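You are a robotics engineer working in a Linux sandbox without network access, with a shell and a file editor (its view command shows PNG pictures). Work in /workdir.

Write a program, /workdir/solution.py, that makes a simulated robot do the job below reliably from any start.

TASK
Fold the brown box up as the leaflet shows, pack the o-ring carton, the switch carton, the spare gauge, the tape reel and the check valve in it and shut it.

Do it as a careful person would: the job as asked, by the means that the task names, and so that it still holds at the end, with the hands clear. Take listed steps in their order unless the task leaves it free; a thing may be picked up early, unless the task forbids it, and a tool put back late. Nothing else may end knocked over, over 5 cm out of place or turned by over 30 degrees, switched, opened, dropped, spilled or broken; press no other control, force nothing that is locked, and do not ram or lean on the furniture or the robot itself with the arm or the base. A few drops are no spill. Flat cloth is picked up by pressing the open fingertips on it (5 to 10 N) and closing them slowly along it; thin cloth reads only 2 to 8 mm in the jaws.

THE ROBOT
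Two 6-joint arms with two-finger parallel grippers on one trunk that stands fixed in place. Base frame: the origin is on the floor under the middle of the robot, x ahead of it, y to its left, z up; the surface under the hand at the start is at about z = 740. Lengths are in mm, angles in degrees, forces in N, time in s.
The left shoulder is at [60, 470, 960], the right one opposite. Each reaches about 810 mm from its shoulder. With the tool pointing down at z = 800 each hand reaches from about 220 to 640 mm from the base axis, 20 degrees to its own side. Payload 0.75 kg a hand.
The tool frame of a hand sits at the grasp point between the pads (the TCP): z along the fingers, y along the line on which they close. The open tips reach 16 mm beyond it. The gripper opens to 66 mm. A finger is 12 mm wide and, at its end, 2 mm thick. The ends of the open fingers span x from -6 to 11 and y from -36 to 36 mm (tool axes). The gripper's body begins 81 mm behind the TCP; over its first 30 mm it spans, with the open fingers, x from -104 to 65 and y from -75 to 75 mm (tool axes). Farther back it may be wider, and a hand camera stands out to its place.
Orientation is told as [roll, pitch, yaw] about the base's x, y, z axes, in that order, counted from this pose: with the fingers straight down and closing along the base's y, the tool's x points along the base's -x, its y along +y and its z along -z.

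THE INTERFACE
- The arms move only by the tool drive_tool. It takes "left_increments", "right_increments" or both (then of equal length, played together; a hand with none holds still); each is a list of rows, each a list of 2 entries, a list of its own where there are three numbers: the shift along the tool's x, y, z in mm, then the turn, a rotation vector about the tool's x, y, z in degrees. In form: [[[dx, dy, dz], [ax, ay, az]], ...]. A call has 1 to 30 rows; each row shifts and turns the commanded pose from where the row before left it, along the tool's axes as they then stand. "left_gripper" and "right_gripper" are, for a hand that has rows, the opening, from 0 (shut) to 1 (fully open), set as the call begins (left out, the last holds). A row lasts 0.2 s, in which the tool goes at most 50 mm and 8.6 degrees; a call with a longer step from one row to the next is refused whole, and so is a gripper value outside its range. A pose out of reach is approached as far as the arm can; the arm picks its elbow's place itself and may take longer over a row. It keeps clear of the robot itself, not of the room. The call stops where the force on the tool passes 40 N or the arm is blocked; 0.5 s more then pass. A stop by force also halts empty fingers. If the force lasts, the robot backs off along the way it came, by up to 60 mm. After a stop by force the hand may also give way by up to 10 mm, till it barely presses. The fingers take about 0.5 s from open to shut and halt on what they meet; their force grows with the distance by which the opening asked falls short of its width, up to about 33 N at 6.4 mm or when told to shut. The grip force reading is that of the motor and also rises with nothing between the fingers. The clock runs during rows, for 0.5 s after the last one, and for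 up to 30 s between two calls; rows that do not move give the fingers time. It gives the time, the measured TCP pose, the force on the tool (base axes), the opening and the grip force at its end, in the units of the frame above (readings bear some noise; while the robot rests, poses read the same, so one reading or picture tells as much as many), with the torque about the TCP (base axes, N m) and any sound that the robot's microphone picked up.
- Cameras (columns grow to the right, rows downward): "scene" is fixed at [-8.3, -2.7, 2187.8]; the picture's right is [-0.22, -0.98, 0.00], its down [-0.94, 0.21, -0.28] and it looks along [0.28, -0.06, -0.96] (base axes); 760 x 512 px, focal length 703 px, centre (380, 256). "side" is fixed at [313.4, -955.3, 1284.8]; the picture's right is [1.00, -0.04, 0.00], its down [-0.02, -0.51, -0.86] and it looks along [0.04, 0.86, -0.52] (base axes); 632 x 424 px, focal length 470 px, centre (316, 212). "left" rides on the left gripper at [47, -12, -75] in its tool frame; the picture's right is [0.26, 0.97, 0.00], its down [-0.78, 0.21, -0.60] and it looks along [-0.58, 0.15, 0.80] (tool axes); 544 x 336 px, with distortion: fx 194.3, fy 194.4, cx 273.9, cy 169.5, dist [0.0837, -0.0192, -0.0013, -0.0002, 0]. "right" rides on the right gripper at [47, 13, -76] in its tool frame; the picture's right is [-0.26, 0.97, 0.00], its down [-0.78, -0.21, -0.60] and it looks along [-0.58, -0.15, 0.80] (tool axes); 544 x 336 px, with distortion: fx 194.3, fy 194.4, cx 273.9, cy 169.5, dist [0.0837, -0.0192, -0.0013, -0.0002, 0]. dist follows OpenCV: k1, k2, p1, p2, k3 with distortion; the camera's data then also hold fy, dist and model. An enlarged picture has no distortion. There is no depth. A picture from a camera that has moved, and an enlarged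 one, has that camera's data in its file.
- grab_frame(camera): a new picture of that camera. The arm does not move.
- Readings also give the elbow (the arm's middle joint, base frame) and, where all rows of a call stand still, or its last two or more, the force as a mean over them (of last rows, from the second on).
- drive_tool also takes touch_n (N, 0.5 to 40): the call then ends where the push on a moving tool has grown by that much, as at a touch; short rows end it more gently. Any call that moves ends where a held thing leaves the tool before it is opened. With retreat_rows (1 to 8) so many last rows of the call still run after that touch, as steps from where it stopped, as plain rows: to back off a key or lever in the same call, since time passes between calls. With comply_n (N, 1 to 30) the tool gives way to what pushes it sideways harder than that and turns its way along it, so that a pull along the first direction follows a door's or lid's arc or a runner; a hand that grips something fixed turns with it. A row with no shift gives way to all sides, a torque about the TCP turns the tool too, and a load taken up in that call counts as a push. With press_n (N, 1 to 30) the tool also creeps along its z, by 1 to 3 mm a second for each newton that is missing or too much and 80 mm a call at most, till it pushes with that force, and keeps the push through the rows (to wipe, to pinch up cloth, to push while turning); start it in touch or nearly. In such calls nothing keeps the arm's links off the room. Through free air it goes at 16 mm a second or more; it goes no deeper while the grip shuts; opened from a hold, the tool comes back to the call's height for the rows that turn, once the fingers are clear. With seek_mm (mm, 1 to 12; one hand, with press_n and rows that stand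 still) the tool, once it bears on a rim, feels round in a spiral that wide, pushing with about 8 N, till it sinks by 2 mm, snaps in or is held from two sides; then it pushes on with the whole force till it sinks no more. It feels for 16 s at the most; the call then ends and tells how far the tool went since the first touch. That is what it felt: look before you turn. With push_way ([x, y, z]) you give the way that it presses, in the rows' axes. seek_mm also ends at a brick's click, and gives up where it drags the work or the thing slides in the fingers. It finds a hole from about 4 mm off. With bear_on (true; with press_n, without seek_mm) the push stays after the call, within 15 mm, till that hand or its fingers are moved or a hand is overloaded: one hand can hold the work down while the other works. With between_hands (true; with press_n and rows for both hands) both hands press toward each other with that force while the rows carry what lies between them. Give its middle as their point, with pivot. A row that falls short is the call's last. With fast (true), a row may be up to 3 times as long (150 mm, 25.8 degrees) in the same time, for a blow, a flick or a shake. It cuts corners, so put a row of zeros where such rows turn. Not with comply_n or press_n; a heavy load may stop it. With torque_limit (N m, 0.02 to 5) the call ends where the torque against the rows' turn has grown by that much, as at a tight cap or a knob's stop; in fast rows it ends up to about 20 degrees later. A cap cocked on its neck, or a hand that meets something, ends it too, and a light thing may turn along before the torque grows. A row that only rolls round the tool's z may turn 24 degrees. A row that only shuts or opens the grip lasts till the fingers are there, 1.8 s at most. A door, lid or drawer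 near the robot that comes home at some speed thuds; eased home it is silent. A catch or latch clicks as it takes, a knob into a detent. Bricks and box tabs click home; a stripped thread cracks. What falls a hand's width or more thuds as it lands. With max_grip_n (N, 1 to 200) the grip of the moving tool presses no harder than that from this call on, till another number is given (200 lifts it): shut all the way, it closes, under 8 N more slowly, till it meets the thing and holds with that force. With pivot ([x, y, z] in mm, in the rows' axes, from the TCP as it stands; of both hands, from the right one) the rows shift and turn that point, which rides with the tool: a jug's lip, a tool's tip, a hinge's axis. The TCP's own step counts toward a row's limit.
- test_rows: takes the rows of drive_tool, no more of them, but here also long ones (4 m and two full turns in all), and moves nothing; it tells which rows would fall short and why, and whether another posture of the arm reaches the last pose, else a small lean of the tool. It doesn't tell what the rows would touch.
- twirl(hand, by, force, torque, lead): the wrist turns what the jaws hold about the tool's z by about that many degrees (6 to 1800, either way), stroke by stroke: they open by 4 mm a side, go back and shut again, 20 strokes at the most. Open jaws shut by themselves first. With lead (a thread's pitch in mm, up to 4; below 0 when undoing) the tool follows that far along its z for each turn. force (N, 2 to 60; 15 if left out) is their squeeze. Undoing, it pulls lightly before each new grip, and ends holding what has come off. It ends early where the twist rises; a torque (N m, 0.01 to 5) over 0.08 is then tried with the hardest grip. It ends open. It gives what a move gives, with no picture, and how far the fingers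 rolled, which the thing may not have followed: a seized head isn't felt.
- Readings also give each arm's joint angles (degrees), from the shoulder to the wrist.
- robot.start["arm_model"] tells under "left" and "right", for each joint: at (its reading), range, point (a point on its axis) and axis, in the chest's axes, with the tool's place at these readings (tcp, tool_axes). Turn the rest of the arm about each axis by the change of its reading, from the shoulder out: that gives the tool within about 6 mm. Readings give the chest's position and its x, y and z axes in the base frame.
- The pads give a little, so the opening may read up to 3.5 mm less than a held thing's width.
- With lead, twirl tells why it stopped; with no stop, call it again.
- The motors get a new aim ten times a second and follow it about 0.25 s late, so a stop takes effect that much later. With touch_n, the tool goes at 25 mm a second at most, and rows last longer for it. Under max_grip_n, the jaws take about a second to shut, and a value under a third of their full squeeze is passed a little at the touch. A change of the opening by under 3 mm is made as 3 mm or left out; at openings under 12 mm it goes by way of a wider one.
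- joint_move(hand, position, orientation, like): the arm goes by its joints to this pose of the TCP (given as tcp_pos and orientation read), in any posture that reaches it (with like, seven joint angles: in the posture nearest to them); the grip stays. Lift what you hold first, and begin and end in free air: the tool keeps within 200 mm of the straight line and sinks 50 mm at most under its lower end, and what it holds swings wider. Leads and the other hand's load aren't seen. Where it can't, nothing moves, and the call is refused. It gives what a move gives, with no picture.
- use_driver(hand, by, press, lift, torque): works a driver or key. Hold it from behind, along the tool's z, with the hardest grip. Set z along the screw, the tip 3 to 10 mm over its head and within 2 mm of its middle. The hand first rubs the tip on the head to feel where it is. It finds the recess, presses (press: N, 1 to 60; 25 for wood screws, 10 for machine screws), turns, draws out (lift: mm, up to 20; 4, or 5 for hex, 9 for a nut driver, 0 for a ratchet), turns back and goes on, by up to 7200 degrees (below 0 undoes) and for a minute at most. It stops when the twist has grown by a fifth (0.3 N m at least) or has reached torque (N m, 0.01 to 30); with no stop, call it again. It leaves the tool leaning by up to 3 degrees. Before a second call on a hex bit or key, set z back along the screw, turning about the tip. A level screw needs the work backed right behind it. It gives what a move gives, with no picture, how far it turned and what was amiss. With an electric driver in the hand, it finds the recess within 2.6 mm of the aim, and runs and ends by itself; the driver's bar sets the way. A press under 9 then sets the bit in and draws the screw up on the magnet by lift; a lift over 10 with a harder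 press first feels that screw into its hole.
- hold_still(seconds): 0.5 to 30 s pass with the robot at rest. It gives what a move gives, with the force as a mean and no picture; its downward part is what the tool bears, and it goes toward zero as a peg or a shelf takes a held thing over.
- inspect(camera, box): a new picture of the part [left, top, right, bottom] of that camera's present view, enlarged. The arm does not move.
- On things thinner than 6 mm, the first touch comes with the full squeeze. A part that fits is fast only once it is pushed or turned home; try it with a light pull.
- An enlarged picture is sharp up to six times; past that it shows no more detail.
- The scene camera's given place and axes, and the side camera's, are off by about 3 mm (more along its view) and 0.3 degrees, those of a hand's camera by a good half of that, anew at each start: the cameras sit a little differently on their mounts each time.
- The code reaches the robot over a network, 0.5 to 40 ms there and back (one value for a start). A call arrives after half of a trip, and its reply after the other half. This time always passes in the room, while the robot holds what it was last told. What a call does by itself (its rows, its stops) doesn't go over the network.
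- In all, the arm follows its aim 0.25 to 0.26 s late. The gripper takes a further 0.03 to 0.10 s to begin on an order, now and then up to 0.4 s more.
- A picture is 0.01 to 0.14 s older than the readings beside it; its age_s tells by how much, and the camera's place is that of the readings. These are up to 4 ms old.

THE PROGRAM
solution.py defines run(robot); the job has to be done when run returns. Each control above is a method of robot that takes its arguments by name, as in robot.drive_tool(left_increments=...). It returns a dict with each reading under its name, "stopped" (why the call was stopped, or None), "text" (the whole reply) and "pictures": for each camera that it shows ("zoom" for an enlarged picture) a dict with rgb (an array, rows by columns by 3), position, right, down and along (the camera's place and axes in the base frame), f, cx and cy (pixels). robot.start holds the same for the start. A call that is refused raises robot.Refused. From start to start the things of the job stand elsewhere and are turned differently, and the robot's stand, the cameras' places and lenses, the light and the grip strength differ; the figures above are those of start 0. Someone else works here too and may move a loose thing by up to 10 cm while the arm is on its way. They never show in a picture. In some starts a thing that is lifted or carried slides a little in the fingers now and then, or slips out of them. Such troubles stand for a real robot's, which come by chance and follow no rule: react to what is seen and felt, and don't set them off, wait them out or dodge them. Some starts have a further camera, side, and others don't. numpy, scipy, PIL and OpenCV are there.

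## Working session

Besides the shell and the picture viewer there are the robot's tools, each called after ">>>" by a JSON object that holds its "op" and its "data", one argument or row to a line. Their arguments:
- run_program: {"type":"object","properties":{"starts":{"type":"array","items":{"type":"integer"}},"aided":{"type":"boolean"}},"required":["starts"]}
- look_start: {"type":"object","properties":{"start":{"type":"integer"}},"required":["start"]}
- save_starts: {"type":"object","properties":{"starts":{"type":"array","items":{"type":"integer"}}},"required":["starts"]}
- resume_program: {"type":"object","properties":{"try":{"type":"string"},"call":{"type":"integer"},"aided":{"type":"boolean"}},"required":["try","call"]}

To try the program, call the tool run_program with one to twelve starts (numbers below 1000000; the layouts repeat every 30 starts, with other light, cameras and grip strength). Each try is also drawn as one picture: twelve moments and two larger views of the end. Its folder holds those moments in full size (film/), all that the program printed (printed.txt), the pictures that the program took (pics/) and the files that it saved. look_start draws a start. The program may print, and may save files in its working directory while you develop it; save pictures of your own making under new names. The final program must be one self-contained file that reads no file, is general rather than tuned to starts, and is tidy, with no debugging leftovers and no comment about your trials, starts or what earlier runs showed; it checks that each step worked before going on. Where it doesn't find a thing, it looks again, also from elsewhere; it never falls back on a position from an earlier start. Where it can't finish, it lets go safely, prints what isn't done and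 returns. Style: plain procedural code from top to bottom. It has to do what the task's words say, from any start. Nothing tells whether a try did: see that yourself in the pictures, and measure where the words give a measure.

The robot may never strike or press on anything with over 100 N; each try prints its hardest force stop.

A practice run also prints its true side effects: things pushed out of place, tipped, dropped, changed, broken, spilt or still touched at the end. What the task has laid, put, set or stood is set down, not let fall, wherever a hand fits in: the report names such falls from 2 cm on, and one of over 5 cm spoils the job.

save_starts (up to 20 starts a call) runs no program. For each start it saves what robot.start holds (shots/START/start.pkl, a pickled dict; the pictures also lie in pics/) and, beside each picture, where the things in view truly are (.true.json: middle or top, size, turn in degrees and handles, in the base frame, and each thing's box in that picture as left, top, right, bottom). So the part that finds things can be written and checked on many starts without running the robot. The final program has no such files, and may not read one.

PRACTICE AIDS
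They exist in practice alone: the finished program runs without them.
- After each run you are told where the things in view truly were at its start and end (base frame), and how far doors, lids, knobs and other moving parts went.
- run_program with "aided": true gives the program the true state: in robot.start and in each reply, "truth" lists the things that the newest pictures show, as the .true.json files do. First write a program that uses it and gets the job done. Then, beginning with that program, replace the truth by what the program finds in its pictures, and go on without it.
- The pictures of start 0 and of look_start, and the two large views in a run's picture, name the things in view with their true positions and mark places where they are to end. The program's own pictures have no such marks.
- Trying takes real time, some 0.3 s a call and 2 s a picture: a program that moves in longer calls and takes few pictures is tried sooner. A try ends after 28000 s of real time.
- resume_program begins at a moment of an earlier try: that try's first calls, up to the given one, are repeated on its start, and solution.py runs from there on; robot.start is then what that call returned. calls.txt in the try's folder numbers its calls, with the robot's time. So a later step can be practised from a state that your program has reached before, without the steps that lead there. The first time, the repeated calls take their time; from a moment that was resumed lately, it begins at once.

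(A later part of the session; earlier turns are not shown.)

```bash
cd /workdir; cat box.py plan.py
```

```text
# The blank in its own axes (y toward the lid): parent, a point on the crease, way outward, outline.
def mirrored(outline):
    return [(-x, y) for x, y in outline][::-1]


SIDE = [(101.5, -83.2), (154.4, -83.2), (154.4, 83.2), (101.5, 83.2)]
EAR = [(104.8, 83.3), (152.6, 83.3), (152.6, 122.6), (142.6, 143.1), (104.8, 143.1)]
FRONT_EAR = [(x, -y) for x, y in EAR][::-1]
WING = [(97, 146), (105, 147.4), (114.9, 153.7), (124, 164), (133, 178), (141.7, 195.4), (141.3, 278.5), (97, 295.8)]
PANELS = {
    "base": (None, (0, 0), (0, 1), [(-101.5, -86.5), (101.5, -86.5), (101.5, 86.5), (-101.5, 86.5)]),
    "side+": ("base", (101.5, 0), (1, 0), SIDE),
    "side-": ("base", (-101.5, 0), (-1, 0), mirrored(SIDE)),
    "front ear+": ("side+", (0, -83.25), (0, -1), FRONT_EAR),
    "front ear-": ("side-", (0, -83.25), (0, -1), mirrored(FRONT_EAR)),
    "back ear+": ("side+", (0, 83.25), (0, 1), EAR),
    "back ear-": ("side-", (0, 83.25), (0, 1), mirrored(EAR)),
    "front": ("base", (0, -86.5), (0, -1), [(-103, -139.5), (103, -139.5), (103, -86.5), (-103, -86.5)]),
    "rim": ("front", (0, -139.5), (0, -1), [(-99, -146.3), (99, -146.3), (99, -139.5), (-99, -139.5)]),
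    "inner": ("rim", (0, -146.3), (0, -1), [(-96, -197.5), (96, -197.5), (99, -146.3), (-99, -146.3)]),
    "back": ("base", (0, 86.5), (0, 1), [(-101.2, 86.5), (101.2, 86.5), (101.2, 139.6), (-101.2, 139.6)]),
    "lid": ("back", (0, 139.6), (0, 1), [(-97.3, 139.6), (97.3, 139.6), (97.3, 302.5), (-97.3, 302.5)]),
    "wing+": ("lid", (97, 0), (1, 0), WING),
    "wing-": ("lid", (-97, 0), (-1, 0), mirrored(WING)),
    "flap": ("lid", (0, 302.5), (0, 1), [(-92, 302.5), (92, 302.5), (80, 347), (-80, 347)]),
}
POSE = ["x", "y", "yaw"]


def within(name, points, margin=0.0):
    """Which of these points, in the blank's axes, lie on a panel."""
    a = np.array(PANELS[name][3], float)
    along = np.roll(a, -1, 0) - a
    out = np.column_stack([along[:, 1], -along[:, 0]]) / np.linalg.norm(along, axis=1)[:, None]
    return (points[:, :2] @ out.T - (a * out).sum(1) <= margin).all(1)


def edges_of(name):
    """Points every few mm along a panel's cut edges, and along the creases of the tray's walls.

    Each row holds a point, the direction outward, and whether the edge is a cut one.
    """
    corners, rows = np.array(PANELS[name][3], float), []
    for a, b in zip(corners, np.roll(corners, -1, 0)):
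        n, along = max(1, int(np.linalg.norm(b - a) / 4)), unit(b - a)
        rows += [[*(a + (b - a) * (k + 0.5) / n), 0, along[1], -along[0], 0, 0] for k in range(n)]
    rows = np.array(rows)
    cut = rows[:, 6] = ~np.any([within(other, rows[:, :3] + rows[:, 3:6]) for other in PANELS], 0)
    rows[~cut, :3] += CREASE_OUT * rows[~cut, 3:6]
    if name == "inner":
        rows[(rows[:, 1] < -197) & (abs(abs(rows[:, 0]) - 55.5) < 16), 1] -= 3.0
    return rows[cut | (name in TRAY)]


CREASE_OUT = 1.0
TRAY = ("side+", "side-", "front", "rim")
EDGES = {name: edges_of(name) for name in PANELS}


def flat_box(x, y, yaw):
    return {**dict.fromkeys(list(PANELS)[1:], 0.0), "x": x, "y": y, "yaw": yaw}


def placed(box):
    """Rotation and shift that take each panel from the blank's axes to where it is."""
    poses = {"base": (rot_z(np.radians(box["yaw"])), np.array([box["x"], box["y"], TABLE + 1.5]))}
    for name, (parent, point, (dx, dy), _) in list(PANELS.items())[1:]:
        R, t = poses[parent]
        bent, point = R @ turn((dy, -dx, 0), box[name]), np.array([*point, 0.0])
        poses[name] = (bent, t + R @ point - bent @ point)
    return poses


def hand_hulls(p, R, opening):
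    """Corner points of the convex parts of a hand."""
    def block(*rings):
        return p + np.array([(x, y, z) for xs, ys, z in rings for x in xs for y in ys], float) @ R.T
    w = opening / 2
    fingers = [block(((-6, 6), (s * w, s * (w + 2)), 0), ((-21, 25), (s * (w + 3), s * (w + 24)), -55),
                     ((-25, 30), (s * (w + 4), s * (w + 24)), -88)) for s in (1, -1)]
    return fingers + [block(((-15, 35), (-75, 75), -88), ((-15, 35), (-75, 75), -117)),
                      block(((-104, 40), (-27, 27), -117), ((-104, 40), (-27, 27), -160)),
                      block(((45, 65), (-25, 25), -83), ((20, 65), (-25, 25), -117)),
                      block(((-35, 35), (-35, 35), -117), ((-35, 35), (-35, 35), -216))]


def other(hand):
    return HANDS[hand == "left"]


def arm_hulls(hand, pose=None, width=None):
    """Corner points of the convex parts of a hand and its arm, where they are or would be."""
    p, R = pose or where(hand)
    _, _, elbow, wrist = forward(hand, inverse(hand, p, R)[0])
    cube = 32 * np.array([(x, y, z) for x in (-1, 1) for y in (-1, 1) for z in (-1, 1)])
    links = [np.vstack([a + cube, b + cube]) for a, b in ((wrist, elbow), (elbow, SHOULDER[hand]))]
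    return hand_hulls(p, R, opening(hand) if width is None else width) + links


def box_point(x, y, z=0.0):
    """A place given in the box's axes, z from the table."""
    return rot_z(np.radians(S.box["yaw"])) @ [x, y, z] + [S.box["x"], S.box["y"], TABLE]


def camera_of(picture):
    return np.column_stack([picture[k] for k in ("right", "down", "along")]), np.array(picture["position"], float)


def project(picture, camera, points):
    """Pixel places of points."""
    local = (points - camera[1]) @ camera[0]
    x, y = local[:, :2].T / np.maximum(local[:, 2], 1.0)
    k1, k2, p1, p2 = picture.get("dist", np.zeros(5))[:4]
    r2 = np.minimum(x * x + y * y, 3.2)
    radial = 1 + k1 * r2 + k2 * r2 * r2
    x, y = x * radial + 2 * p1 * x * y + p2 * (r2 + 2 * x * x), y * radial + p1 * (r2 + 2 * y * y) + 2 * p2 * x * y
    return np.column_stack([picture["cx"] + picture["f"] * x, picture["cy"] + picture.get("fy", picture["f"]) * y])


def cardness(rgb):
    """High on the card's faces, near zero on the table and on cut edges."""
    red, green, blue = cv2.split(cv2.GaussianBlur(rgb.astype(np.float32), (0, 0), 0.6))
    table, card = (blue > 1.15 * red) & (blue > 40), (red > 1.35 * blue) & (red > 50) & (green > 0.65 * red)
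    level = red - (np.median(red[table] / blue[table]) if table.sum() > 200 else 0.6) * blue
    return level / (np.median(level[card]) if card.sum() > 200 else 100.0)


def first_hit(poses, eye, points, skip=None):
    """At what fraction of the way from the eye to each point a panel is met (inf for none)."""
    best = np.full(len(points), np.inf)
    for name, (R, t) in poses.items():
        if name != skip:
            origin, rays = (eye - t) @ R, (points - eye) @ R
            for face in (1.5, -1.5):
                k = (face - origin[2]) / np.where(abs(rays[:, 2]) < 1e-6, 1e-6, rays[:, 2])
                best = np.where((k > 0) & within(name, origin + k[:, None] * rays), np.minimum(best, k), best)
    return best


def edge_near(image, pixels, normal, reach):
    """Where the image falls most steeply along each normal, and whether that is a clear edge."""
    width = max(1.0, reach / 4)
    steps, n = np.arange(-reach - width, reach + width + 0.1, 0.5), int(2 * width)
    grid = (pixels[:, None] + steps[:, None] * normal[:, None]).astype(np.float32)
    total = cv2.remap(image, grid, None, cv2.INTER_LINEAR, borderValue=np.nan)
    blind = np.cumsum(np.isnan(total), 1)
    total = np.cumsum(np.clip(np.nan_to_num(total), -0.2, 1.3), 1)
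    step = (2 * total[:, n:-n] - total[:, :-2 * n] - total[:, 2 * n:]) / n
    step[blind[:, 2 * n:] > blind[:, :-2 * n]] = 0
    offsets = steps[n:-n] + 0.25
    k = np.clip(np.argmax(step * (1 - 0.3 * (offsets / reach) ** 2), 1), 1, len(offsets) - 2)
    before, peak, after = (step[np.arange(len(k)), k + d] for d in (-1, 0, 1))
    shift = offsets[k] + 0.25 * (before - after) / np.minimum(before - 2 * peak + after, -1e-6)
    good = (peak > 0.2) & (peak >= np.maximum(before, after)) & (np.minimum(before, after) > 0)
    return pixels + shift[:, None] * normal, good


def normals(picture, camera, points, along):
    """Pixel places of points on edges, and the unit normals of the edges there."""
    pixels = project(picture, camera, points)
    tangent = project(picture, camera, points + along) - pixels
    return pixels, tangent[:, ::-1] * [1, -1] / (np.linalg.norm(tangent, axis=1)[:, None] + 1e-9)


def find_edges(view, camera, poses, reach, names=tuple(PANELS)[1:]):
    """Look for the box's cut edges near where they should be: (panel, points, pixels, normals)."""
    found, eye, width = [], camera[1], max(1.0, reach / 4)
    for name in names:
        R, t = poses[name]
        facing = np.sign((eye - t) @ R[:, 2])
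        local = EDGES[name][:, :3] + 1.5 * facing * UP
        points, out = local @ R.T + t, EDGES[name][:, 3:6] @ R.T
        pixels, normal = normals(view.picture, camera, points, np.cross(R[:, 2], out))
        scale = ((project(view.picture, camera, points + out) - pixels) * normal).sum(1)
        normal, scale = normal * np.sign(scale)[:, None], abs(scale) + 1e-6
        cut = ((project(view.picture, camera, points - 3 * facing * R[:, 2]) - pixels) * normal).sum(1)
        clear = np.isinf(first_hit(poses, eye, points + out * (2 * width / scale)[:, None], name))
        good = (clear | (cut * EDGES[name][:, 6] > 1.5 * width)) & (first_hit(poses, eye, points, name) > 0.99)
        good &= (25 * scale > 2 * width) & ((points - eye) @ camera[0][:, 2] > 20)
        if good.any():
            pixels, seen = edge_near(view.card, pixels[good], normal[good], reach)
            found.append((name, local[good][seen], pixels[seen], normal[good][seen]))
    return found


def fit(views, model, spread, reaches):
    """Adjust numbers, each of a known spread about zero, till the box's edges lie on those in the views.

    The model gives, for these numbers, the box and each view's camera. Also returned: the numbers'
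    remaining spread, and for each panel how many edge points agree.
    """
    def misses(numbers, edges):
        box, cameras = model(numbers)
        poses = placed(box)
        return np.concatenate([np.zeros(0)] + [
            ((project(view.picture, camera, local @ poses[name][0].T + poses[name][1]) - pixels) * normal).sum(1)
            for view, camera, found in zip(views, cameras, edges) for name, local, pixels, normal in found])
    numbers, spread = np.zeros(len(spread)), np.array(spread, float)
    for reach in reaches:
        box, cameras = model(numbers)
        edges = [find_edges(view, camera, placed(box), reach) for view, camera in zip(views, cameras)]
        miss = misses(numbers, edges)
        slopes = np.array([misses(numbers + 0.01 * e * spread, edges) - miss for e in np.eye(len(spread))]).T / 0.01
        change, noise = np.zeros(len(spread)), max(0.6, reach / 6)
        for soft in (6, 4, 3, 2, 1.5, 1, 1):
            weight = 0.3 / noise**2 / (1 + ((miss + slopes @ change) / (soft * noise)) ** 2) ** 2
            normal = slopes.T @ (slopes * weight[:, None]) + np.eye(len(spread))
            change = np.linalg.solve(normal, -slopes.T @ (miss * weight) - numbers / spread)
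        numbers += change * spread
    names = np.array([name for found in edges for name, local, _, _ in found for _ in local])
    agree = abs(miss + slopes @ change) < 1.0
    return numbers, spread * np.sqrt(np.diag(np.linalg.inv(normal))), {n: int(agree[names == n].sum()) for n in PANELS}


def view_of(picture, camera, hulls):
    """A picture made ready for fitting, blind where the robot's parts stand before the lens."""
    card = cardness(picture["rgb"])
    blind = np.zeros(card.shape, np.uint8)
    for corners in hulls:
        k = np.linspace(0, 1, 6)[:, None, None, None]
        points = (k * corners[:, None] + (1 - k) * corners[None]).reshape(-1, 3)
        points = points[(points - camera[1]) @ camera[0][:, 2] > 15]
        if len(points) > 2:
            pixels = np.clip(project(picture, camera, points), -3000, 4000)
            cv2.fillConvexPoly(blind, cv2.convexHull(pixels.astype(np.int32)), 1)
    dark = picture["rgb"].max(2) < 0.55 * np.percentile(picture["rgb"].max(2), 75)
    card[cv2.dilate(cv2.dilate(blind, np.ones((11, 11))) & dark, np.ones((5, 5))) > 0] = np.nan
    red, green, blue = cv2.split(cv2.GaussianBlur(picture["rgb"].astype(np.float32), (0, 0), 1.0))
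    brown = ((red > 1.4 * blue) & (green > 0.65 * red) & (red > 0.95 * green)).astype(np.float32) - (blue > 1.05 * red)
    return SimpleNamespace(picture=picture, camera=camera, card=card, brown=brown * ~np.isnan(card))


def shifted(camera, numbers):
    """A camera turned about its own place (degrees, base axes) and shifted."""
    return turn(numbers[:3], 1) @ camera[0], camera[1] + numbers[3:6]


def hand_solid(width):
    """The faces of a hand's convex parts, their corners, and points all over them, in tool axes."""
    width = round(width / 11) * 11
    if width not in SOLIDS:
        parts = hand_hulls(np.zeros(3), np.eye(3), width)
        faces = [np.unique(ConvexHull(part).equations.round(3), axis=0) for part in parts]
        grid = np.mgrid[-104:66:14, -75:76:15, -216:1:12].reshape(3, -1).T.astype(float)
        depth = np.min([(grid @ f[:, :3].T + f[:, 3]).max(1) for f in faces], 0)
        SOLIDS[width] = faces, np.vstack(parts), np.vstack(parts + [grid[(depth <= 1) & (depth > -11)]])
    return SOLIDS[width]


SOLIDS = {}


def room(pose, points):
    """How far a hand (place, axes, opening) is from the nearest of some points."""
    local = (points - pose[0]) @ pose[1]
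    local = local[(abs(local - [-20, 0, -108]) < [145, 135, 168]).all(1)]
    if not len(local):
        return 60.0
    return min((local @ f[:, :3].T + f[:, 3]).max(1).min() for f in hand_solid(pose[2])[0])


def hand_points(poses):
    """Points all over a hand as it takes these poses."""
    points = np.vstack([p + hand_solid(width)[2] @ R.T for p, R, width in poses])
    return points[np.unique(np.round(points / 12) @ [1e6, 1e3, 1], return_index=True)[1]]


def panel_grid(name):
    corners = np.array(PANELS[name][3], float)
    grid = np.mgrid[-160:160:12, -200:350:12].reshape(2, -1).T
    rim = [np.linspace(a, b, int(np.linalg.norm(b - a) / 7) + 2) for a, b in zip(corners, np.roll(corners, -1, 0))]
    points = np.vstack(rim + [grid[within(name, grid, -4)]])
    return np.column_stack([points, np.zeros(len(points))])


GRIDS = {name: panel_grid(name) for name in PANELS}


def card_points(box, names=PANELS):
    """Points on those parts of the named panels that stand off the table."""
    poses = placed(box)
    points = np.vstack([GRIDS[name] @ poses[name][0].T + poses[name][1] for name in names])
    return points[points[:, 2] > TABLE + 10]


def family(name):
    """A panel and all that hang on it."""
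    return [name] + [n for child in PANELS if PANELS[child][0] == name for n in family(child)]


def shortfall(value, least, wanted):
    """0 for a margin as wide as wanted, 1 for the least that will do, and steeply more below that."""
    k = max(0.0, (wanted - value) / (wanted - least))
    return k * k if k <= 1 else 10 * k


def strain(hand, poses):
    """How near an arm comes to its limits, to its stand or to the table in a series of poses."""
    solved = [inverse(hand, p, R) for p, R, _ in poses]
    q, span = np.array([s[0] for s in solved]), max(s[1] for s in solved)
    corners = np.vstack([p + (lambda c: c[c[:, 2] < -1])(hand_solid(width)[1]) @ R.T for p, R, width in poses])
    return (shortfall(-span, -594, -555) + shortfall(-q[:, 1].max(), -68, -60)
            + shortfall(q[:, 4].min(), 12, 25) + shortfall(-q[:, 4].max(), -121, -108)
            + shortfall(-abs(q[:, [3, 5]]).max(), -168, -150) + shortfall(-abs(np.diff(q, axis=0)).max(), -70, -25)
            + shortfall(np.maximum(corners[:, 0] - 175, corners[:, 2] - 855).min(), 0, 15)
            + shortfall(corners[:, 2].min() - TABLE, 5, 15))


def ranked(options, poses_of, obstacles, within=1):
    """Options (dislike, hand, ...) with their costs, best first; obstacles are (points, least, wanted)."""
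    trials = [(option, poses_of(*option[1:])) for option in options]
    trials = sorted([(option[0] + strain(option[1], poses) + 0.5 * S.setbacks * S.chance.random(), option, poses)
                     for option, poses in trials], key=lambda trial: trial[0])
    results, best = [], np.inf
    for cost, option, poses in trials:
        if cost > best + within:
            break
        cost += sum(shortfall(min(room(pose, points) for pose in poses), least, wanted) for points, least, wanted in obstacles)
        results.append((cost, option[1:]))
        best = min(best, cost)
    return sorted(results, key=lambda r: r[0])


def afford(cost):
    """Refuse a plan that would take an arm past its limits or into something."""
    if cost > 30:
        raise Trouble("there is no safe way to reach it")


def around(skip=None):
    """The leaflet and the loose things, as an obstacle."""
    return np.vstack([S.leaflet] + [body(name, *place) for name, place in S.things.items() if name != skip]), 2, 15
```

```bash
cd /workdir; cat see.py find.py
```

```text
def opening(hand):
    return S.reply[hand + "_gripper_width"]


def note_mounts(start):
    """Each hand camera's pose in its tool's axes."""
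    S.mount, S.slip = {}, {hand: np.zeros(3) for hand in HANDS}
    for hand in HANDS:
        (p, R), (axes, eye) = forward(hand, read_joints(hand))[:2], camera_of(start["pictures"][hand])
        S.mount[hand] = (R.T @ axes, R.T @ (eye - p))


def hand_view(hand):
    """A view from a hand's camera, with the joint angles at which it was taken."""
    reply = S.robot.grab_frame(camera=hand)
    heard(reply)
    picture = reply["pictures"][hand]
    axes, eye = camera_of(picture)
    R = Rotation.from_matrix(axes @ S.mount[hand][0].T).as_matrix()
    p = eye - R @ S.mount[hand][1]
    q = inverse(hand, p, R)[0]
    hulls = hand_hulls(*true_pose(hand, q), opening(hand))[:2] + arm_hulls(other(hand))
    view = view_of(picture, hand_camera(hand, q + S.offset[hand]), hulls)
    view.hand, view.q = hand, q
    return view


def hand_camera(hand, q):
    p, R = forward(hand, q)[:2]
    return R @ S.mount[hand][0], p + R @ (S.mount[hand][1] + S.slip[hand])


def scene_view(centre=None, half=0.0):
    """A view from the overhead camera: all of it, or enlarged about a place."""
    if centre is None:
        reply = S.robot.grab_frame(camera="scene")
        S.scene = picture = reply["pictures"]["scene"]
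    else:
        corners = project(S.scene, shifted(camera_of(S.scene), S.scene_error),
                          centre + half * np.array([[1, 0, 0], [0, 1, 0], [-1, 0, 0], [0, -1, 0]]))
        middle, radius = corners.mean(0), np.linalg.norm(corners - corners.mean(0), axis=1).max()
        limit = np.array(S.scene["rgb"].shape[1::-1])
        box = np.concatenate([np.clip(middle - radius, 0, limit - 20), np.clip(middle + radius, 20, limit)])
        reply = S.robot.inspect(camera="scene", box=box.astype(int).tolist())
        picture = reply["pictures"]["zoom"]
    heard(reply)
    view = view_of(picture, shifted(camera_of(picture), S.scene_error), arm_hulls("left") + arm_hulls("right"))
    view.hand = None
    return view


def search_box(view):
    """Find the box, folded as it is known to be, anywhere on the table."""
    score, xs, ys = from_above(view, view.brown, TABLE, 4.0)
    score, best = np.pad(score, 100), (-np.inf,)
    for yaw in range(0, 360, 3):
        shape = np.zeros((201, 201), np.uint8)
        for name, (R, t) in placed({**S.box, "x": 0, "y": 0, "yaw": yaw}).items():
            corners = np.array(PANELS[name][3]) @ R[:2, :2].T + t[:2]
            cv2.fillConvexPoly(shape, np.round(corners[:, ::-1] / 4 + 100).astype(np.int32), 1)
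        pattern = 2.0 * shape - cv2.dilate(shape, np.ones((9, 9)))
        _, value, _, (column, row) = cv2.minMaxLoc(cv2.matchTemplate(score, pattern.astype(np.float32), cv2.TM_CCORR))
        best = max(best, (value / abs(pattern).sum(), xs[row], ys[column], yaw))
    S.box.update(x=best[1], y=best[2], yaw=best[3])
    return best[0] > 0.5


def correct(hand, change):
    """Take a hand's joints to be off by so much more."""
    arm = S.arm[hand]
    loaded = inverse(hand, *arm.goal[:2])[0] + change
    S.offset[hand] = S.offset[hand] + change
    arm.goal = (*forward(hand, loaded)[:2], arm.goal[2])


def fit_box(views, spreads, reaches):
    """Fit the named measures of the box to views, and with them the joints of the hands that took them."""
    names, before = list(spreads), dict(S.box)

    def model(numbers):
        box = {**before, **{name: before[name] + change for name, change in zip(names, numbers)}}
        return box, [hand_camera(view.hand, view.q + S.offset[view.hand] + slack) if view.hand else shifted(view.camera, slack)
                     for view, slack in zip(views, numbers[len(names):].reshape(-1, 6))]
    slack = [[0.15, 0.3, 0.3, 0.6, 0.6, 0.6] if view.hand else [0.01, 0.01, 0.01, 0.2, 0.2, 0.2] for view in views]
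    numbers, doubt, agree = fit(views, model, [*spreads.values(), *np.ravel(slack)], reaches)
    S.box, cameras = model(numbers)
    seen(views, cameras, numbers[len(names):], agree)
    for view, slack in zip(views, numbers[len(names):].reshape(-1, 6)):
        if view.hand:
            correct(view.hand, slack)
    return agree


def covered(view, poses):
    """The pixels of a view that the box's outline covers: 1 for each that is brown, -1 for bare table."""
    shape = np.zeros(view.brown.shape, np.uint8)
    for name, (R, t) in poses.items():
        corners = np.array(PANELS[name][3], float) @ R[:, :2].T + t
        if ((corners - view.camera[1]) @ view.camera[0][:, 2]).min() > 15:
            cv2.fillConvexPoly(shape, np.round(project(view.picture, view.camera, corners) * 8).astype(np.int32), 1, shift=3)
    return view.brown[shape > 0]


def outlined(view, poses):
    """How much more card than table the box's outline covers, in squares of 4 mm."""
    pixel = np.linalg.norm(view.camera[1] - box_point(0, 0)) / view.picture["f"]
    return covered(view, poses).sum() * pixel**2 / 16


def in_place(view):
    """Whether a view shows card, not bare table, where the box should be."""
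    inside = covered(view, placed(S.box))
    note("   close %.2f %.2f" % ((inside < 0).sum() / max(1, len(inside)), 1 - (inside > 0).sum() / max(1, (view.brown > 0).sum())))
    return (inside < 0).sum() < 0.12 * len(inside)


def flutes(view, poses, name):
    """How many mm of a panel's outer edge show the corrugation's light and dark pattern where they should."""
    if name[:-1] not in FLUTED:
        return 0.0
    (x, y0, y1), (R, t) = FLUTED[name[:-1]], poses[name]
    grid = np.stack(np.meshgrid(x if name[-1] == "+" else -x, np.arange(y0, y1, 0.5), (-0.8, 0, 0.8)), -1)[:, 0]
    pixels = project(view.picture, view.camera, grid.reshape(-1, 3) @ R.T + t).reshape(-1, 3, 2).astype(np.float32)
    shade = np.log(cv2.remap(view.picture["rgb"][..., 0], pixels, None, cv2.INTER_LINEAR, borderMode=cv2.BORDER_REPLICATE) + 10.0)
    ripple = np.median(abs(shade - cv2.blur(shade, (1, 15))), 0).mean()
    return (y1 - y0) * max(0.0, ripple - 0.03) / 0.1


FLUTED = {"side": (154.4, -80, 80), "front ear": (152.6, -122, -88), "back ear": (152.6, 88, 122), "wing": (141.5, 198, 276)}


def scan(views, name, low, high):
    """Set a fold to the angle at which its outline, edges and corrugation fit best."""
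    def score(view, poses):
        edges = sum(len(found[1]) for found in find_edges(view, view.camera, poses, 2, family(name)))
        return edges + outlined(view, poses) + 3 * flutes(view, poses, name)
    angles = np.arange(low, high + 1, 2.0)
    scores = [sum(score(view, placed({**S.box, name: angle})) for view in views) - 0.1 * abs(angle - S.box[name]) for angle in angles]
    S.box[name] = angles[np.argmax(np.convolve(np.pad(scores, 1, "edge"), [1, 2, 1], "valid"))]


def overhead(names, least):
    """An enlarged view from above of these panels."""
    poses = placed(S.box)
    points = np.vstack([GRIDS[name] @ poses[name][0].T + poses[name][1] for name in names])
    middle = (points.min(0) + points.max(0)) / 2
    return scene_view(middle, max(least, np.linalg.norm(points - middle, axis=1).max() + 10))


def locate():
    """Fit the box's place to a view from above: how well it fits, the box and the view."""
    view = overhead(PANELS, 200)
    agree = fit_box([view], {"x": 10, "y": 10, "yaw": 4}, (24, 16, 10, 6, 3))
    cover = covered(view, placed(S.box)).mean()
    note("   cover %.2f" % cover)
    return cover + min(sum(agree.values()), 150) / 500, dict(S.box), view


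def look_over(*changed):
    """With the hands out of the way, see from above where the box lies and how these folds stand."""
    park()
    best = locate()
    if best[0] < 1.1:
        search_box(scene_view())
        best = max(best, locate(), key=lambda found: found[0])
    quality, S.box, view = best
    if quality < 0.6:
        raise Trouble("the box is not to be seen")
    if changed:
        views = [view, overhead(changed, 150)]
        for name in changed:
            scan(views, name, -70 if "ear" in name else 0.01, 126 if "ear" in name else 100)
        fit_box(views, {"x": 2, "y": 2, "yaw": 1, **dict.fromkeys(changed, 0.5)}, (4, 3, 2))


def look_close(hand, low=None):
    """Bring a hand and the box to agree, by the hand's own camera; a panel that lies low may be off."""
    view, folds = hand_view(hand), {name: S.box[name] for name in list(PANELS)[1:]}
    if not in_place(view):
        raise Trouble("the box is not where it was seen")
    spreads = {name: 8 if name == low else 1 for name, angle in folds.items() if angle or name == low}
    fit_box([view], {"x": 1.5, "y": 1.5, "yaw": 0.4, **spreads}, (10, 6, 4, 3))
    S.box.update(folds)


def seen(views, cameras, slack=None, agree=None):
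    pass


def finger_slip(hand, views):
    """How far a hand's camera sits off its stated place, from the outline of the open fingertips."""
    points, along = [], []
    for s in (1, -1):
        corners = np.array([(10.1, s * 45.2, -22), (6.5, s * 33, 0), (-4, s * 33, 0), (-11.8, s * 35.1, -22)])
        for a, b in zip(corners, corners[1:]):
            points += list(np.linspace(a, b, 12)[2:-2])
            along += [s * unit(a - b)] * 8
    points, picture, (axes, eye) = np.array(points), views[0].picture, S.mount[hand]
    bright = np.max([view.picture["rgb"].max(2) for view in views], 0).astype(np.float32)
    dark = np.clip(1.25 - 1.5 * bright / np.median(bright[:100]), 0, 1)
    slip = np.zeros(3)
    for reach in (14, 8, 4, 3):
        pixels, normal = normals(picture, (axes, eye + slip), points, np.array(along))
        pixels, good = edge_near(dark, pixels, normal, reach)
        slip = least_squares(lambda d: np.r_[((project(picture, (axes, eye + d), points) - pixels) * normal).sum(1)[good], d / 8],
                             slip, loss="soft_l1", f_scale=0.5).x
    return slip


def park(hands=HANDS):
    """Take hands up and out to their own sides."""
    poses = {hand: (np.array([330.0, -SENSE[hand] * 560, 1020.0]), lean(SENSE[hand] * 10, 5)) for hand in hands}
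    away = [hand for hand in hands if np.linalg.norm(S.arm[hand].goal[0] - poses[hand][0]) > 40]
    for hand in away:
        rise(hand)
    if away:
        drive({hand: swing(hand, poses[hand]) for hand in away})
    for hand in away:
        take_over(hand)


def rise(hand, height=830.0):
    p = S.arm[hand].goal[0]
    if p[2] < height - 1:
        move(hand, (p, None, np.zeros(3)), p + (height - p[2]) * UP, wait=0)


def calibrate():
    """Find the blank, and learn from it how far the joints and cameras are off."""
    S.scene_error, S.box = np.zeros(6), flat_box(0, 0, 0)
    park()
    if not any(search_box(scene_view()) for _ in range(3)):
        raise Trouble("the blank is not to be seen")
    fit_box([scene_view()], {"x": 10, "y": 10, "yaw": 4}, (10, 6, 3, 2))
    overhead, views = scene_view(box_point(0, 70), 330), []
    for hand in HANDS:
        s = -SENSE[hand]
        for x, y, z, facing, azimuth, tilt in ((330, 280, 880, -50, 0, 0), (480, 210, 850, -115, -45, 15), (440, 60, 860, -90, -10, 25),
                                               (310, 70, 850, -15, -90, 20), (330, 150, 890, -45, 135, 15), (380, 200, 830, -75, -100, 25)):
            R = lean(s * azimuth, tilt, s * (azimuth - facing))
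            drive({hand: swing(hand, (np.array([x, s * y + 0.5 * S.box["y"], z]), R))}, {hand: 66}, wait=4)
            views.append(hand_view(hand))
        S.slip[hand] = finger_slip(hand, views[-6:])
        park([hand])

    def model(numbers):
        offset = dict(zip(HANDS, (numbers[3:9], numbers[9:15])))
        box = flat_box(*(numbers[:3] + [S.box[name] for name in POSE]))
        return box, [hand_camera(view.hand, view.q + offset[view.hand]) for view in views]
    numbers, _, agree = fit(views, model, [8, 8, 0.6] + [1, 1.5, 1.5, 3, 3, 3] * 2, (36, 30, 22, 14, 8, 5, 3, 3))
    S.box, cameras = model(numbers)
    seen(views, cameras)
    if sum(agree.values()) < 600:
        raise Trouble("the hand cameras do not show the blank")
    correct("left", numbers[3:9])
    correct("right", numbers[9:15])
    S.scene_error = fit([overhead], lambda numbers: (S.box, [shifted(overhead.camera, numbers)]),
                        [0.3, 0.3, 0.3, 3, 3, 6], (30, 20, 10, 5, 3))[0]
    survey(scene_view())
    S.things = {}


# Each thing: length, width and height, and how it looks from above (colour, then a rectangle or a disc).
CLOTH, CARD, WHITE, PRINT = (74, 100, 98), (85, 70, 38), (195, 198, 163), (142, 146, 115)
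THINGS = {
    "tape reel": ((52, 52, 17), [((46, 81, 124), 0, 0, 26), (WHITE, 0, 0, 19), ((45, 50, 37), 0, 0, 6.5)]),
    "o-ring carton": ((60, 40, 20), [((140, 45, 29), -30, -20, 30, 20), (WHITE, -27, 1, 27, 17),
                                     (PRINT, -24, 5, 24, 13), ((167, 110, 85), -22, -12, 22, -5)]),
    "spare gauge": ((42, 42, 22), [((130, 115, 50), 18, -5, 35, 5), ((35, 40, 32), 0, 0, 21), ((182, 187, 158), 0, 0, 19)]),
    "switch carton": ((65, 30, 20), [((37, 110, 45), -32.5, -15, 32.5, 15), (WHITE, -29.5, 0, 29.5, 12.5),
                                     (PRINT, -26, 3, 26, 9), ((103, 148, 92), -9, -9, 9, -4)]),
    "check valve": ((68, 24, 20), [((50, 80, 105), -34, -7, 34, 7), ((112, 122, 94), -31, -7.5, 31, 7.5),
                                   ((127, 136, 104), -20, -12, 20, 12), (WHITE, -15, -7, 15, 7), (PRINT, -13, -3, 13, 3)]),
}


def hues(rgb):
    """Lightness and two colour differences, on which the light's strength and cast are only offsets."""
    red, green, blue = cv2.split(np.log(rgb.astype(np.float32) + 20))
    return cv2.merge([0.3 * (red + green + blue), 1.5 * (red - green), 0.75 * (red + green) - 1.5 * blue])


def is_cloth(rgb):
    red, green, blue = cv2.split(rgb.astype(np.float32))
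    return (blue > 1.12 * red) & (green > 1.1 * red) & (blue > 0.8 * green) & (blue < 1.25 * green) & (blue > 35)


def from_above(view, image, z, step, middle=(500, 0), half=(400, 700)):
    """An image of a view laid out on a level plane; also the x and y of its rows and columns."""
    xs, ys = (np.arange(m - h, m + h, step) for m, h in zip(middle, half))
    grid = np.stack([*np.meshgrid(xs, ys, indexing="ij"), np.full((len(xs), len(ys)), z)], -1)
    pixels = project(view.picture, view.camera, grid.reshape(-1, 3)).reshape(len(xs), len(ys), 2)
    return cv2.remap(image, pixels.astype(np.float32), None, cv2.INTER_LINEAR), xs, ys


def outside(shape, points):
    """How far points lie outside a rectangle or a disc."""
    if len(shape) == 3:
        return np.linalg.norm(points - shape[:2], axis=-1) - shape[2]
    return np.maximum(shape[:2] - points, points - shape[2:]).max(-1)


def body(name, x, y, yaw):
    """Points all through a thing that lies at this place."""
    grid = np.mgrid[-36:37:4, -28:29:4].reshape(2, -1).T.astype(float)
    grid = grid[np.min([outside(shape, grid) for _, *shape in THINGS[name][1]], 0) <= 1.5]
    points = np.vstack([np.insert(grid, 2, z, 1) for z in (8, THINGS[name][0][2] + 2)])
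    return points @ rot_z(np.radians(yaw)).T + [x, y, TABLE]


def painted(name, yaw, step, ground):
    """A thing as it looks from above, and the weight of each pixel of that."""
    n = int(44 / step)
    grid = np.mgrid[-n:n + 1, -n:n + 1].transpose(1, 2, 0) * step @ rot_z(np.radians(yaw))[:2, :2]
    image, nearest = np.zeros((2 * n + 1, 2 * n + 1, 3)) + ground, np.inf
    for colour, *shape in THINGS[name][1]:
        image += np.clip(0.5 - outside(shape, grid) / (1.5 * step), 0, 1)[..., None] * (colour - image)
        nearest = np.minimum(nearest, outside(shape, grid))
    return hues(image), np.interp(nearest, (0, 1, 6, 7), (1, 0.5, 0.5, 0))


def likeness(image, pattern, weight):
    """How like a pattern an image is at each place, 1 at the most."""
    def total(a, b):
        return cv2.matchTemplate(a, b.astype(np.float32), cv2.TM_CCORR)
    weight = weight / weight.sum()
    mean = (pattern * weight[..., None]).sum((0, 1))
    means = np.dstack([total(plane, weight) for plane in cv2.split(image)])
    spread, wanted = total((image * image).sum(2), weight) - (means * means).sum(2), (((pattern - mean) ** 2).sum(2) * weight).sum()
    return (total(image, (pattern - mean) * weight[..., None]) / np.sqrt(wanted * np.maximum(spread, 0.3 * wanted))
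            - (means - mean) ** 2 @ [0.2, 0.6, 0.6])


def match(view, name, middle, half, step, yaws, allowed=None):
    """The place and turn at which a thing best fits a view, on the table or on the card: (likeness, x, y, yaw)."""
    rgb, n, best = view.picture["rgb"], int(44 / step), (-1.0, 0, 0, 0)
    cloth = rgb[is_cloth(rgb)]
    for floor, ground in ((0, CLOTH), (3, CARD)):
        image, xs, ys = from_above(view, rgb, TABLE + floor + THINGS[name][0][2], step, middle, np.add(half, 44))
        image = hues(image * (CLOTH / np.median(cloth, 0) if len(cloth) > 500 else 1.0))
        places = np.meshgrid(xs[n:-n], ys[n:-n], indexing="ij")
        free = (floor_at(places) == floor) & (allowed(*places) if allowed else True)
        for yaw in ([0] if name == "tape reel" else yaws) if free.any() else []:
            _, value, _, (column, row) = cv2.minMaxLoc(likeness(image, *painted(name, yaw, step, ground)) * free)
            best = max(best, (value, xs[row + n], ys[column + n], yaw))
    return best


def floor_at(place):
    """How thick the card is under a place, or under many."""
    points = np.column_stack([np.ravel(place[0]), np.ravel(place[1]), np.zeros(np.size(place[0]))])
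    on = [within(name, (points + TABLE * UP - t) @ R) for name, (R, t) in placed(S.box).items() if R[2, 2] > 0.99 and t[2] < TABLE + 30]
    return 3.0 * np.any(on, 0).reshape(np.shape(place[0]))


def patches(mask, share):
    """The convex hull of those patches of a mask that have at least this share of the largest one's area."""
    _, labels, stats, _ = cv2.connectedComponentsWithStats(mask)
    kept = np.isin(labels, 1 + np.flatnonzero(stats[1:, 4] >= share * stats[1:, 4].max())).astype(np.uint8)
    return cv2.fillConvexPoly(np.zeros_like(kept), cv2.convexHull(cv2.findNonZero(kept)), 1)


def survey(view):
    """Note the table's top, and the leaflet that leans back on it."""
    rgb, xs, ys = from_above(view, view.picture["rgb"], TABLE, 5.0, (560, 0), (440, 800))
    rgb, square = cv2.medianBlur(rgb, 3), np.ones((5, 5))
    cloth = cv2.morphologyEx(is_cloth(rgb).astype(np.uint8), cv2.MORPH_OPEN, square)
    top, (column, row, width, depth) = np.zeros_like(cloth), cv2.boundingRect(patches(cloth, 0.005))
    top[row:row + depth, column:column + width] = 1
    paper = cv2.dilate(top, np.ones((81, 1))) & (rgb.min(2) > 1.15 * np.median(rgb[cloth > 0][:, 2]))
    sheet = patches(cv2.morphologyEx(paper, cv2.MORPH_CLOSE, square), 1.0)
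    rows, columns = (index[::7] for index in np.nonzero(sheet))
    height = 0.75 * (xs[rows] - xs[sheet.argmax(0)[columns]])
    points, eye = np.column_stack([xs[rows], ys[columns], np.full(len(rows), TABLE)]), view.camera[1]
    S.leaflet = (points + (eye - points) * (height / (eye[2] - TABLE))[:, None])[height < 200]
    S.table = SimpleNamespace(xs=xs, ys=ys, front=xs[row], edge=5.0 * cv2.distanceTransform(top & ~sheet, cv2.DIST_L2, 5))


def inland(x, y):
    """How far places are from the table's edges and the leaflet."""
    t = S.table
    return t.edge[np.clip(np.searchsorted(t.xs, x), 0, len(t.xs) - 1), np.clip(np.searchsorted(t.ys, y), 0, len(t.ys) - 1)]


def refine(view, name, found, half):
    """A closer fit of a thing near where it was found."""
    rough = match(view, name, found[1:3], (half, half), 1.5, range(0, 360, 10))
    return match(view, name, rough[1:3], (3, 3), 0.75, rough[3] + np.arange(-8, 9, 2))


def search(view, name):
    """The likeliest place of a thing on the table, apart from where the others are."""
    def allowed(x, y):
        return np.all([np.hypot(x - a, y - b) > 22 for n, (a, b, _) in S.things.items() if n != name] + [inland(x, y) > 0], 0)
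    return match(view, name, (500, 0), (400, 700), 2.5, range(0, 360, 15), allowed)


def find_things():
    """See from above where the things are now; for one that does not show, look with the hands' cameras too."""
    park()
    view, known, S.things = scene_view(), S.things, {}
    for name, place in known.items():
        found = match(view, name, place[:2], (6, 6), 1.5, place[2] + np.arange(-10, 11, 5))
        if found[0] > 0.62:
            S.things[name] = place
    for name in [name for name in THINGS if name not in S.things]:
        found = search(view, name)
        found = refine(scene_view(np.array([*found[1:3], TABLE + 20]), 110), name, found, 20)
        if found[0] > 0.6:
            S.things[name] = found[1:]
    for hand, x, y in [(hand, x, -SENSE[hand] * y) for hand in HANDS for x, y in ((330, 470), (480, 400), (400, 120))]:
        if len(S.things) < len(THINGS):
            drive({hand: swing(hand, (np.array([x, y, 930.0]), lean(SENSE[hand] * 20, 20, 180)))}, {hand: 66}, wait=4)
            view = hand_view(hand)
            for name in [name for name in THINGS if name not in S.things]:
                found = refine(view, name, search(view, name), 10)
                if found[0] > 0.68:
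                    S.things[name] = found[1:]
            park()
    seen_things()


def seen_things():
    pass
```

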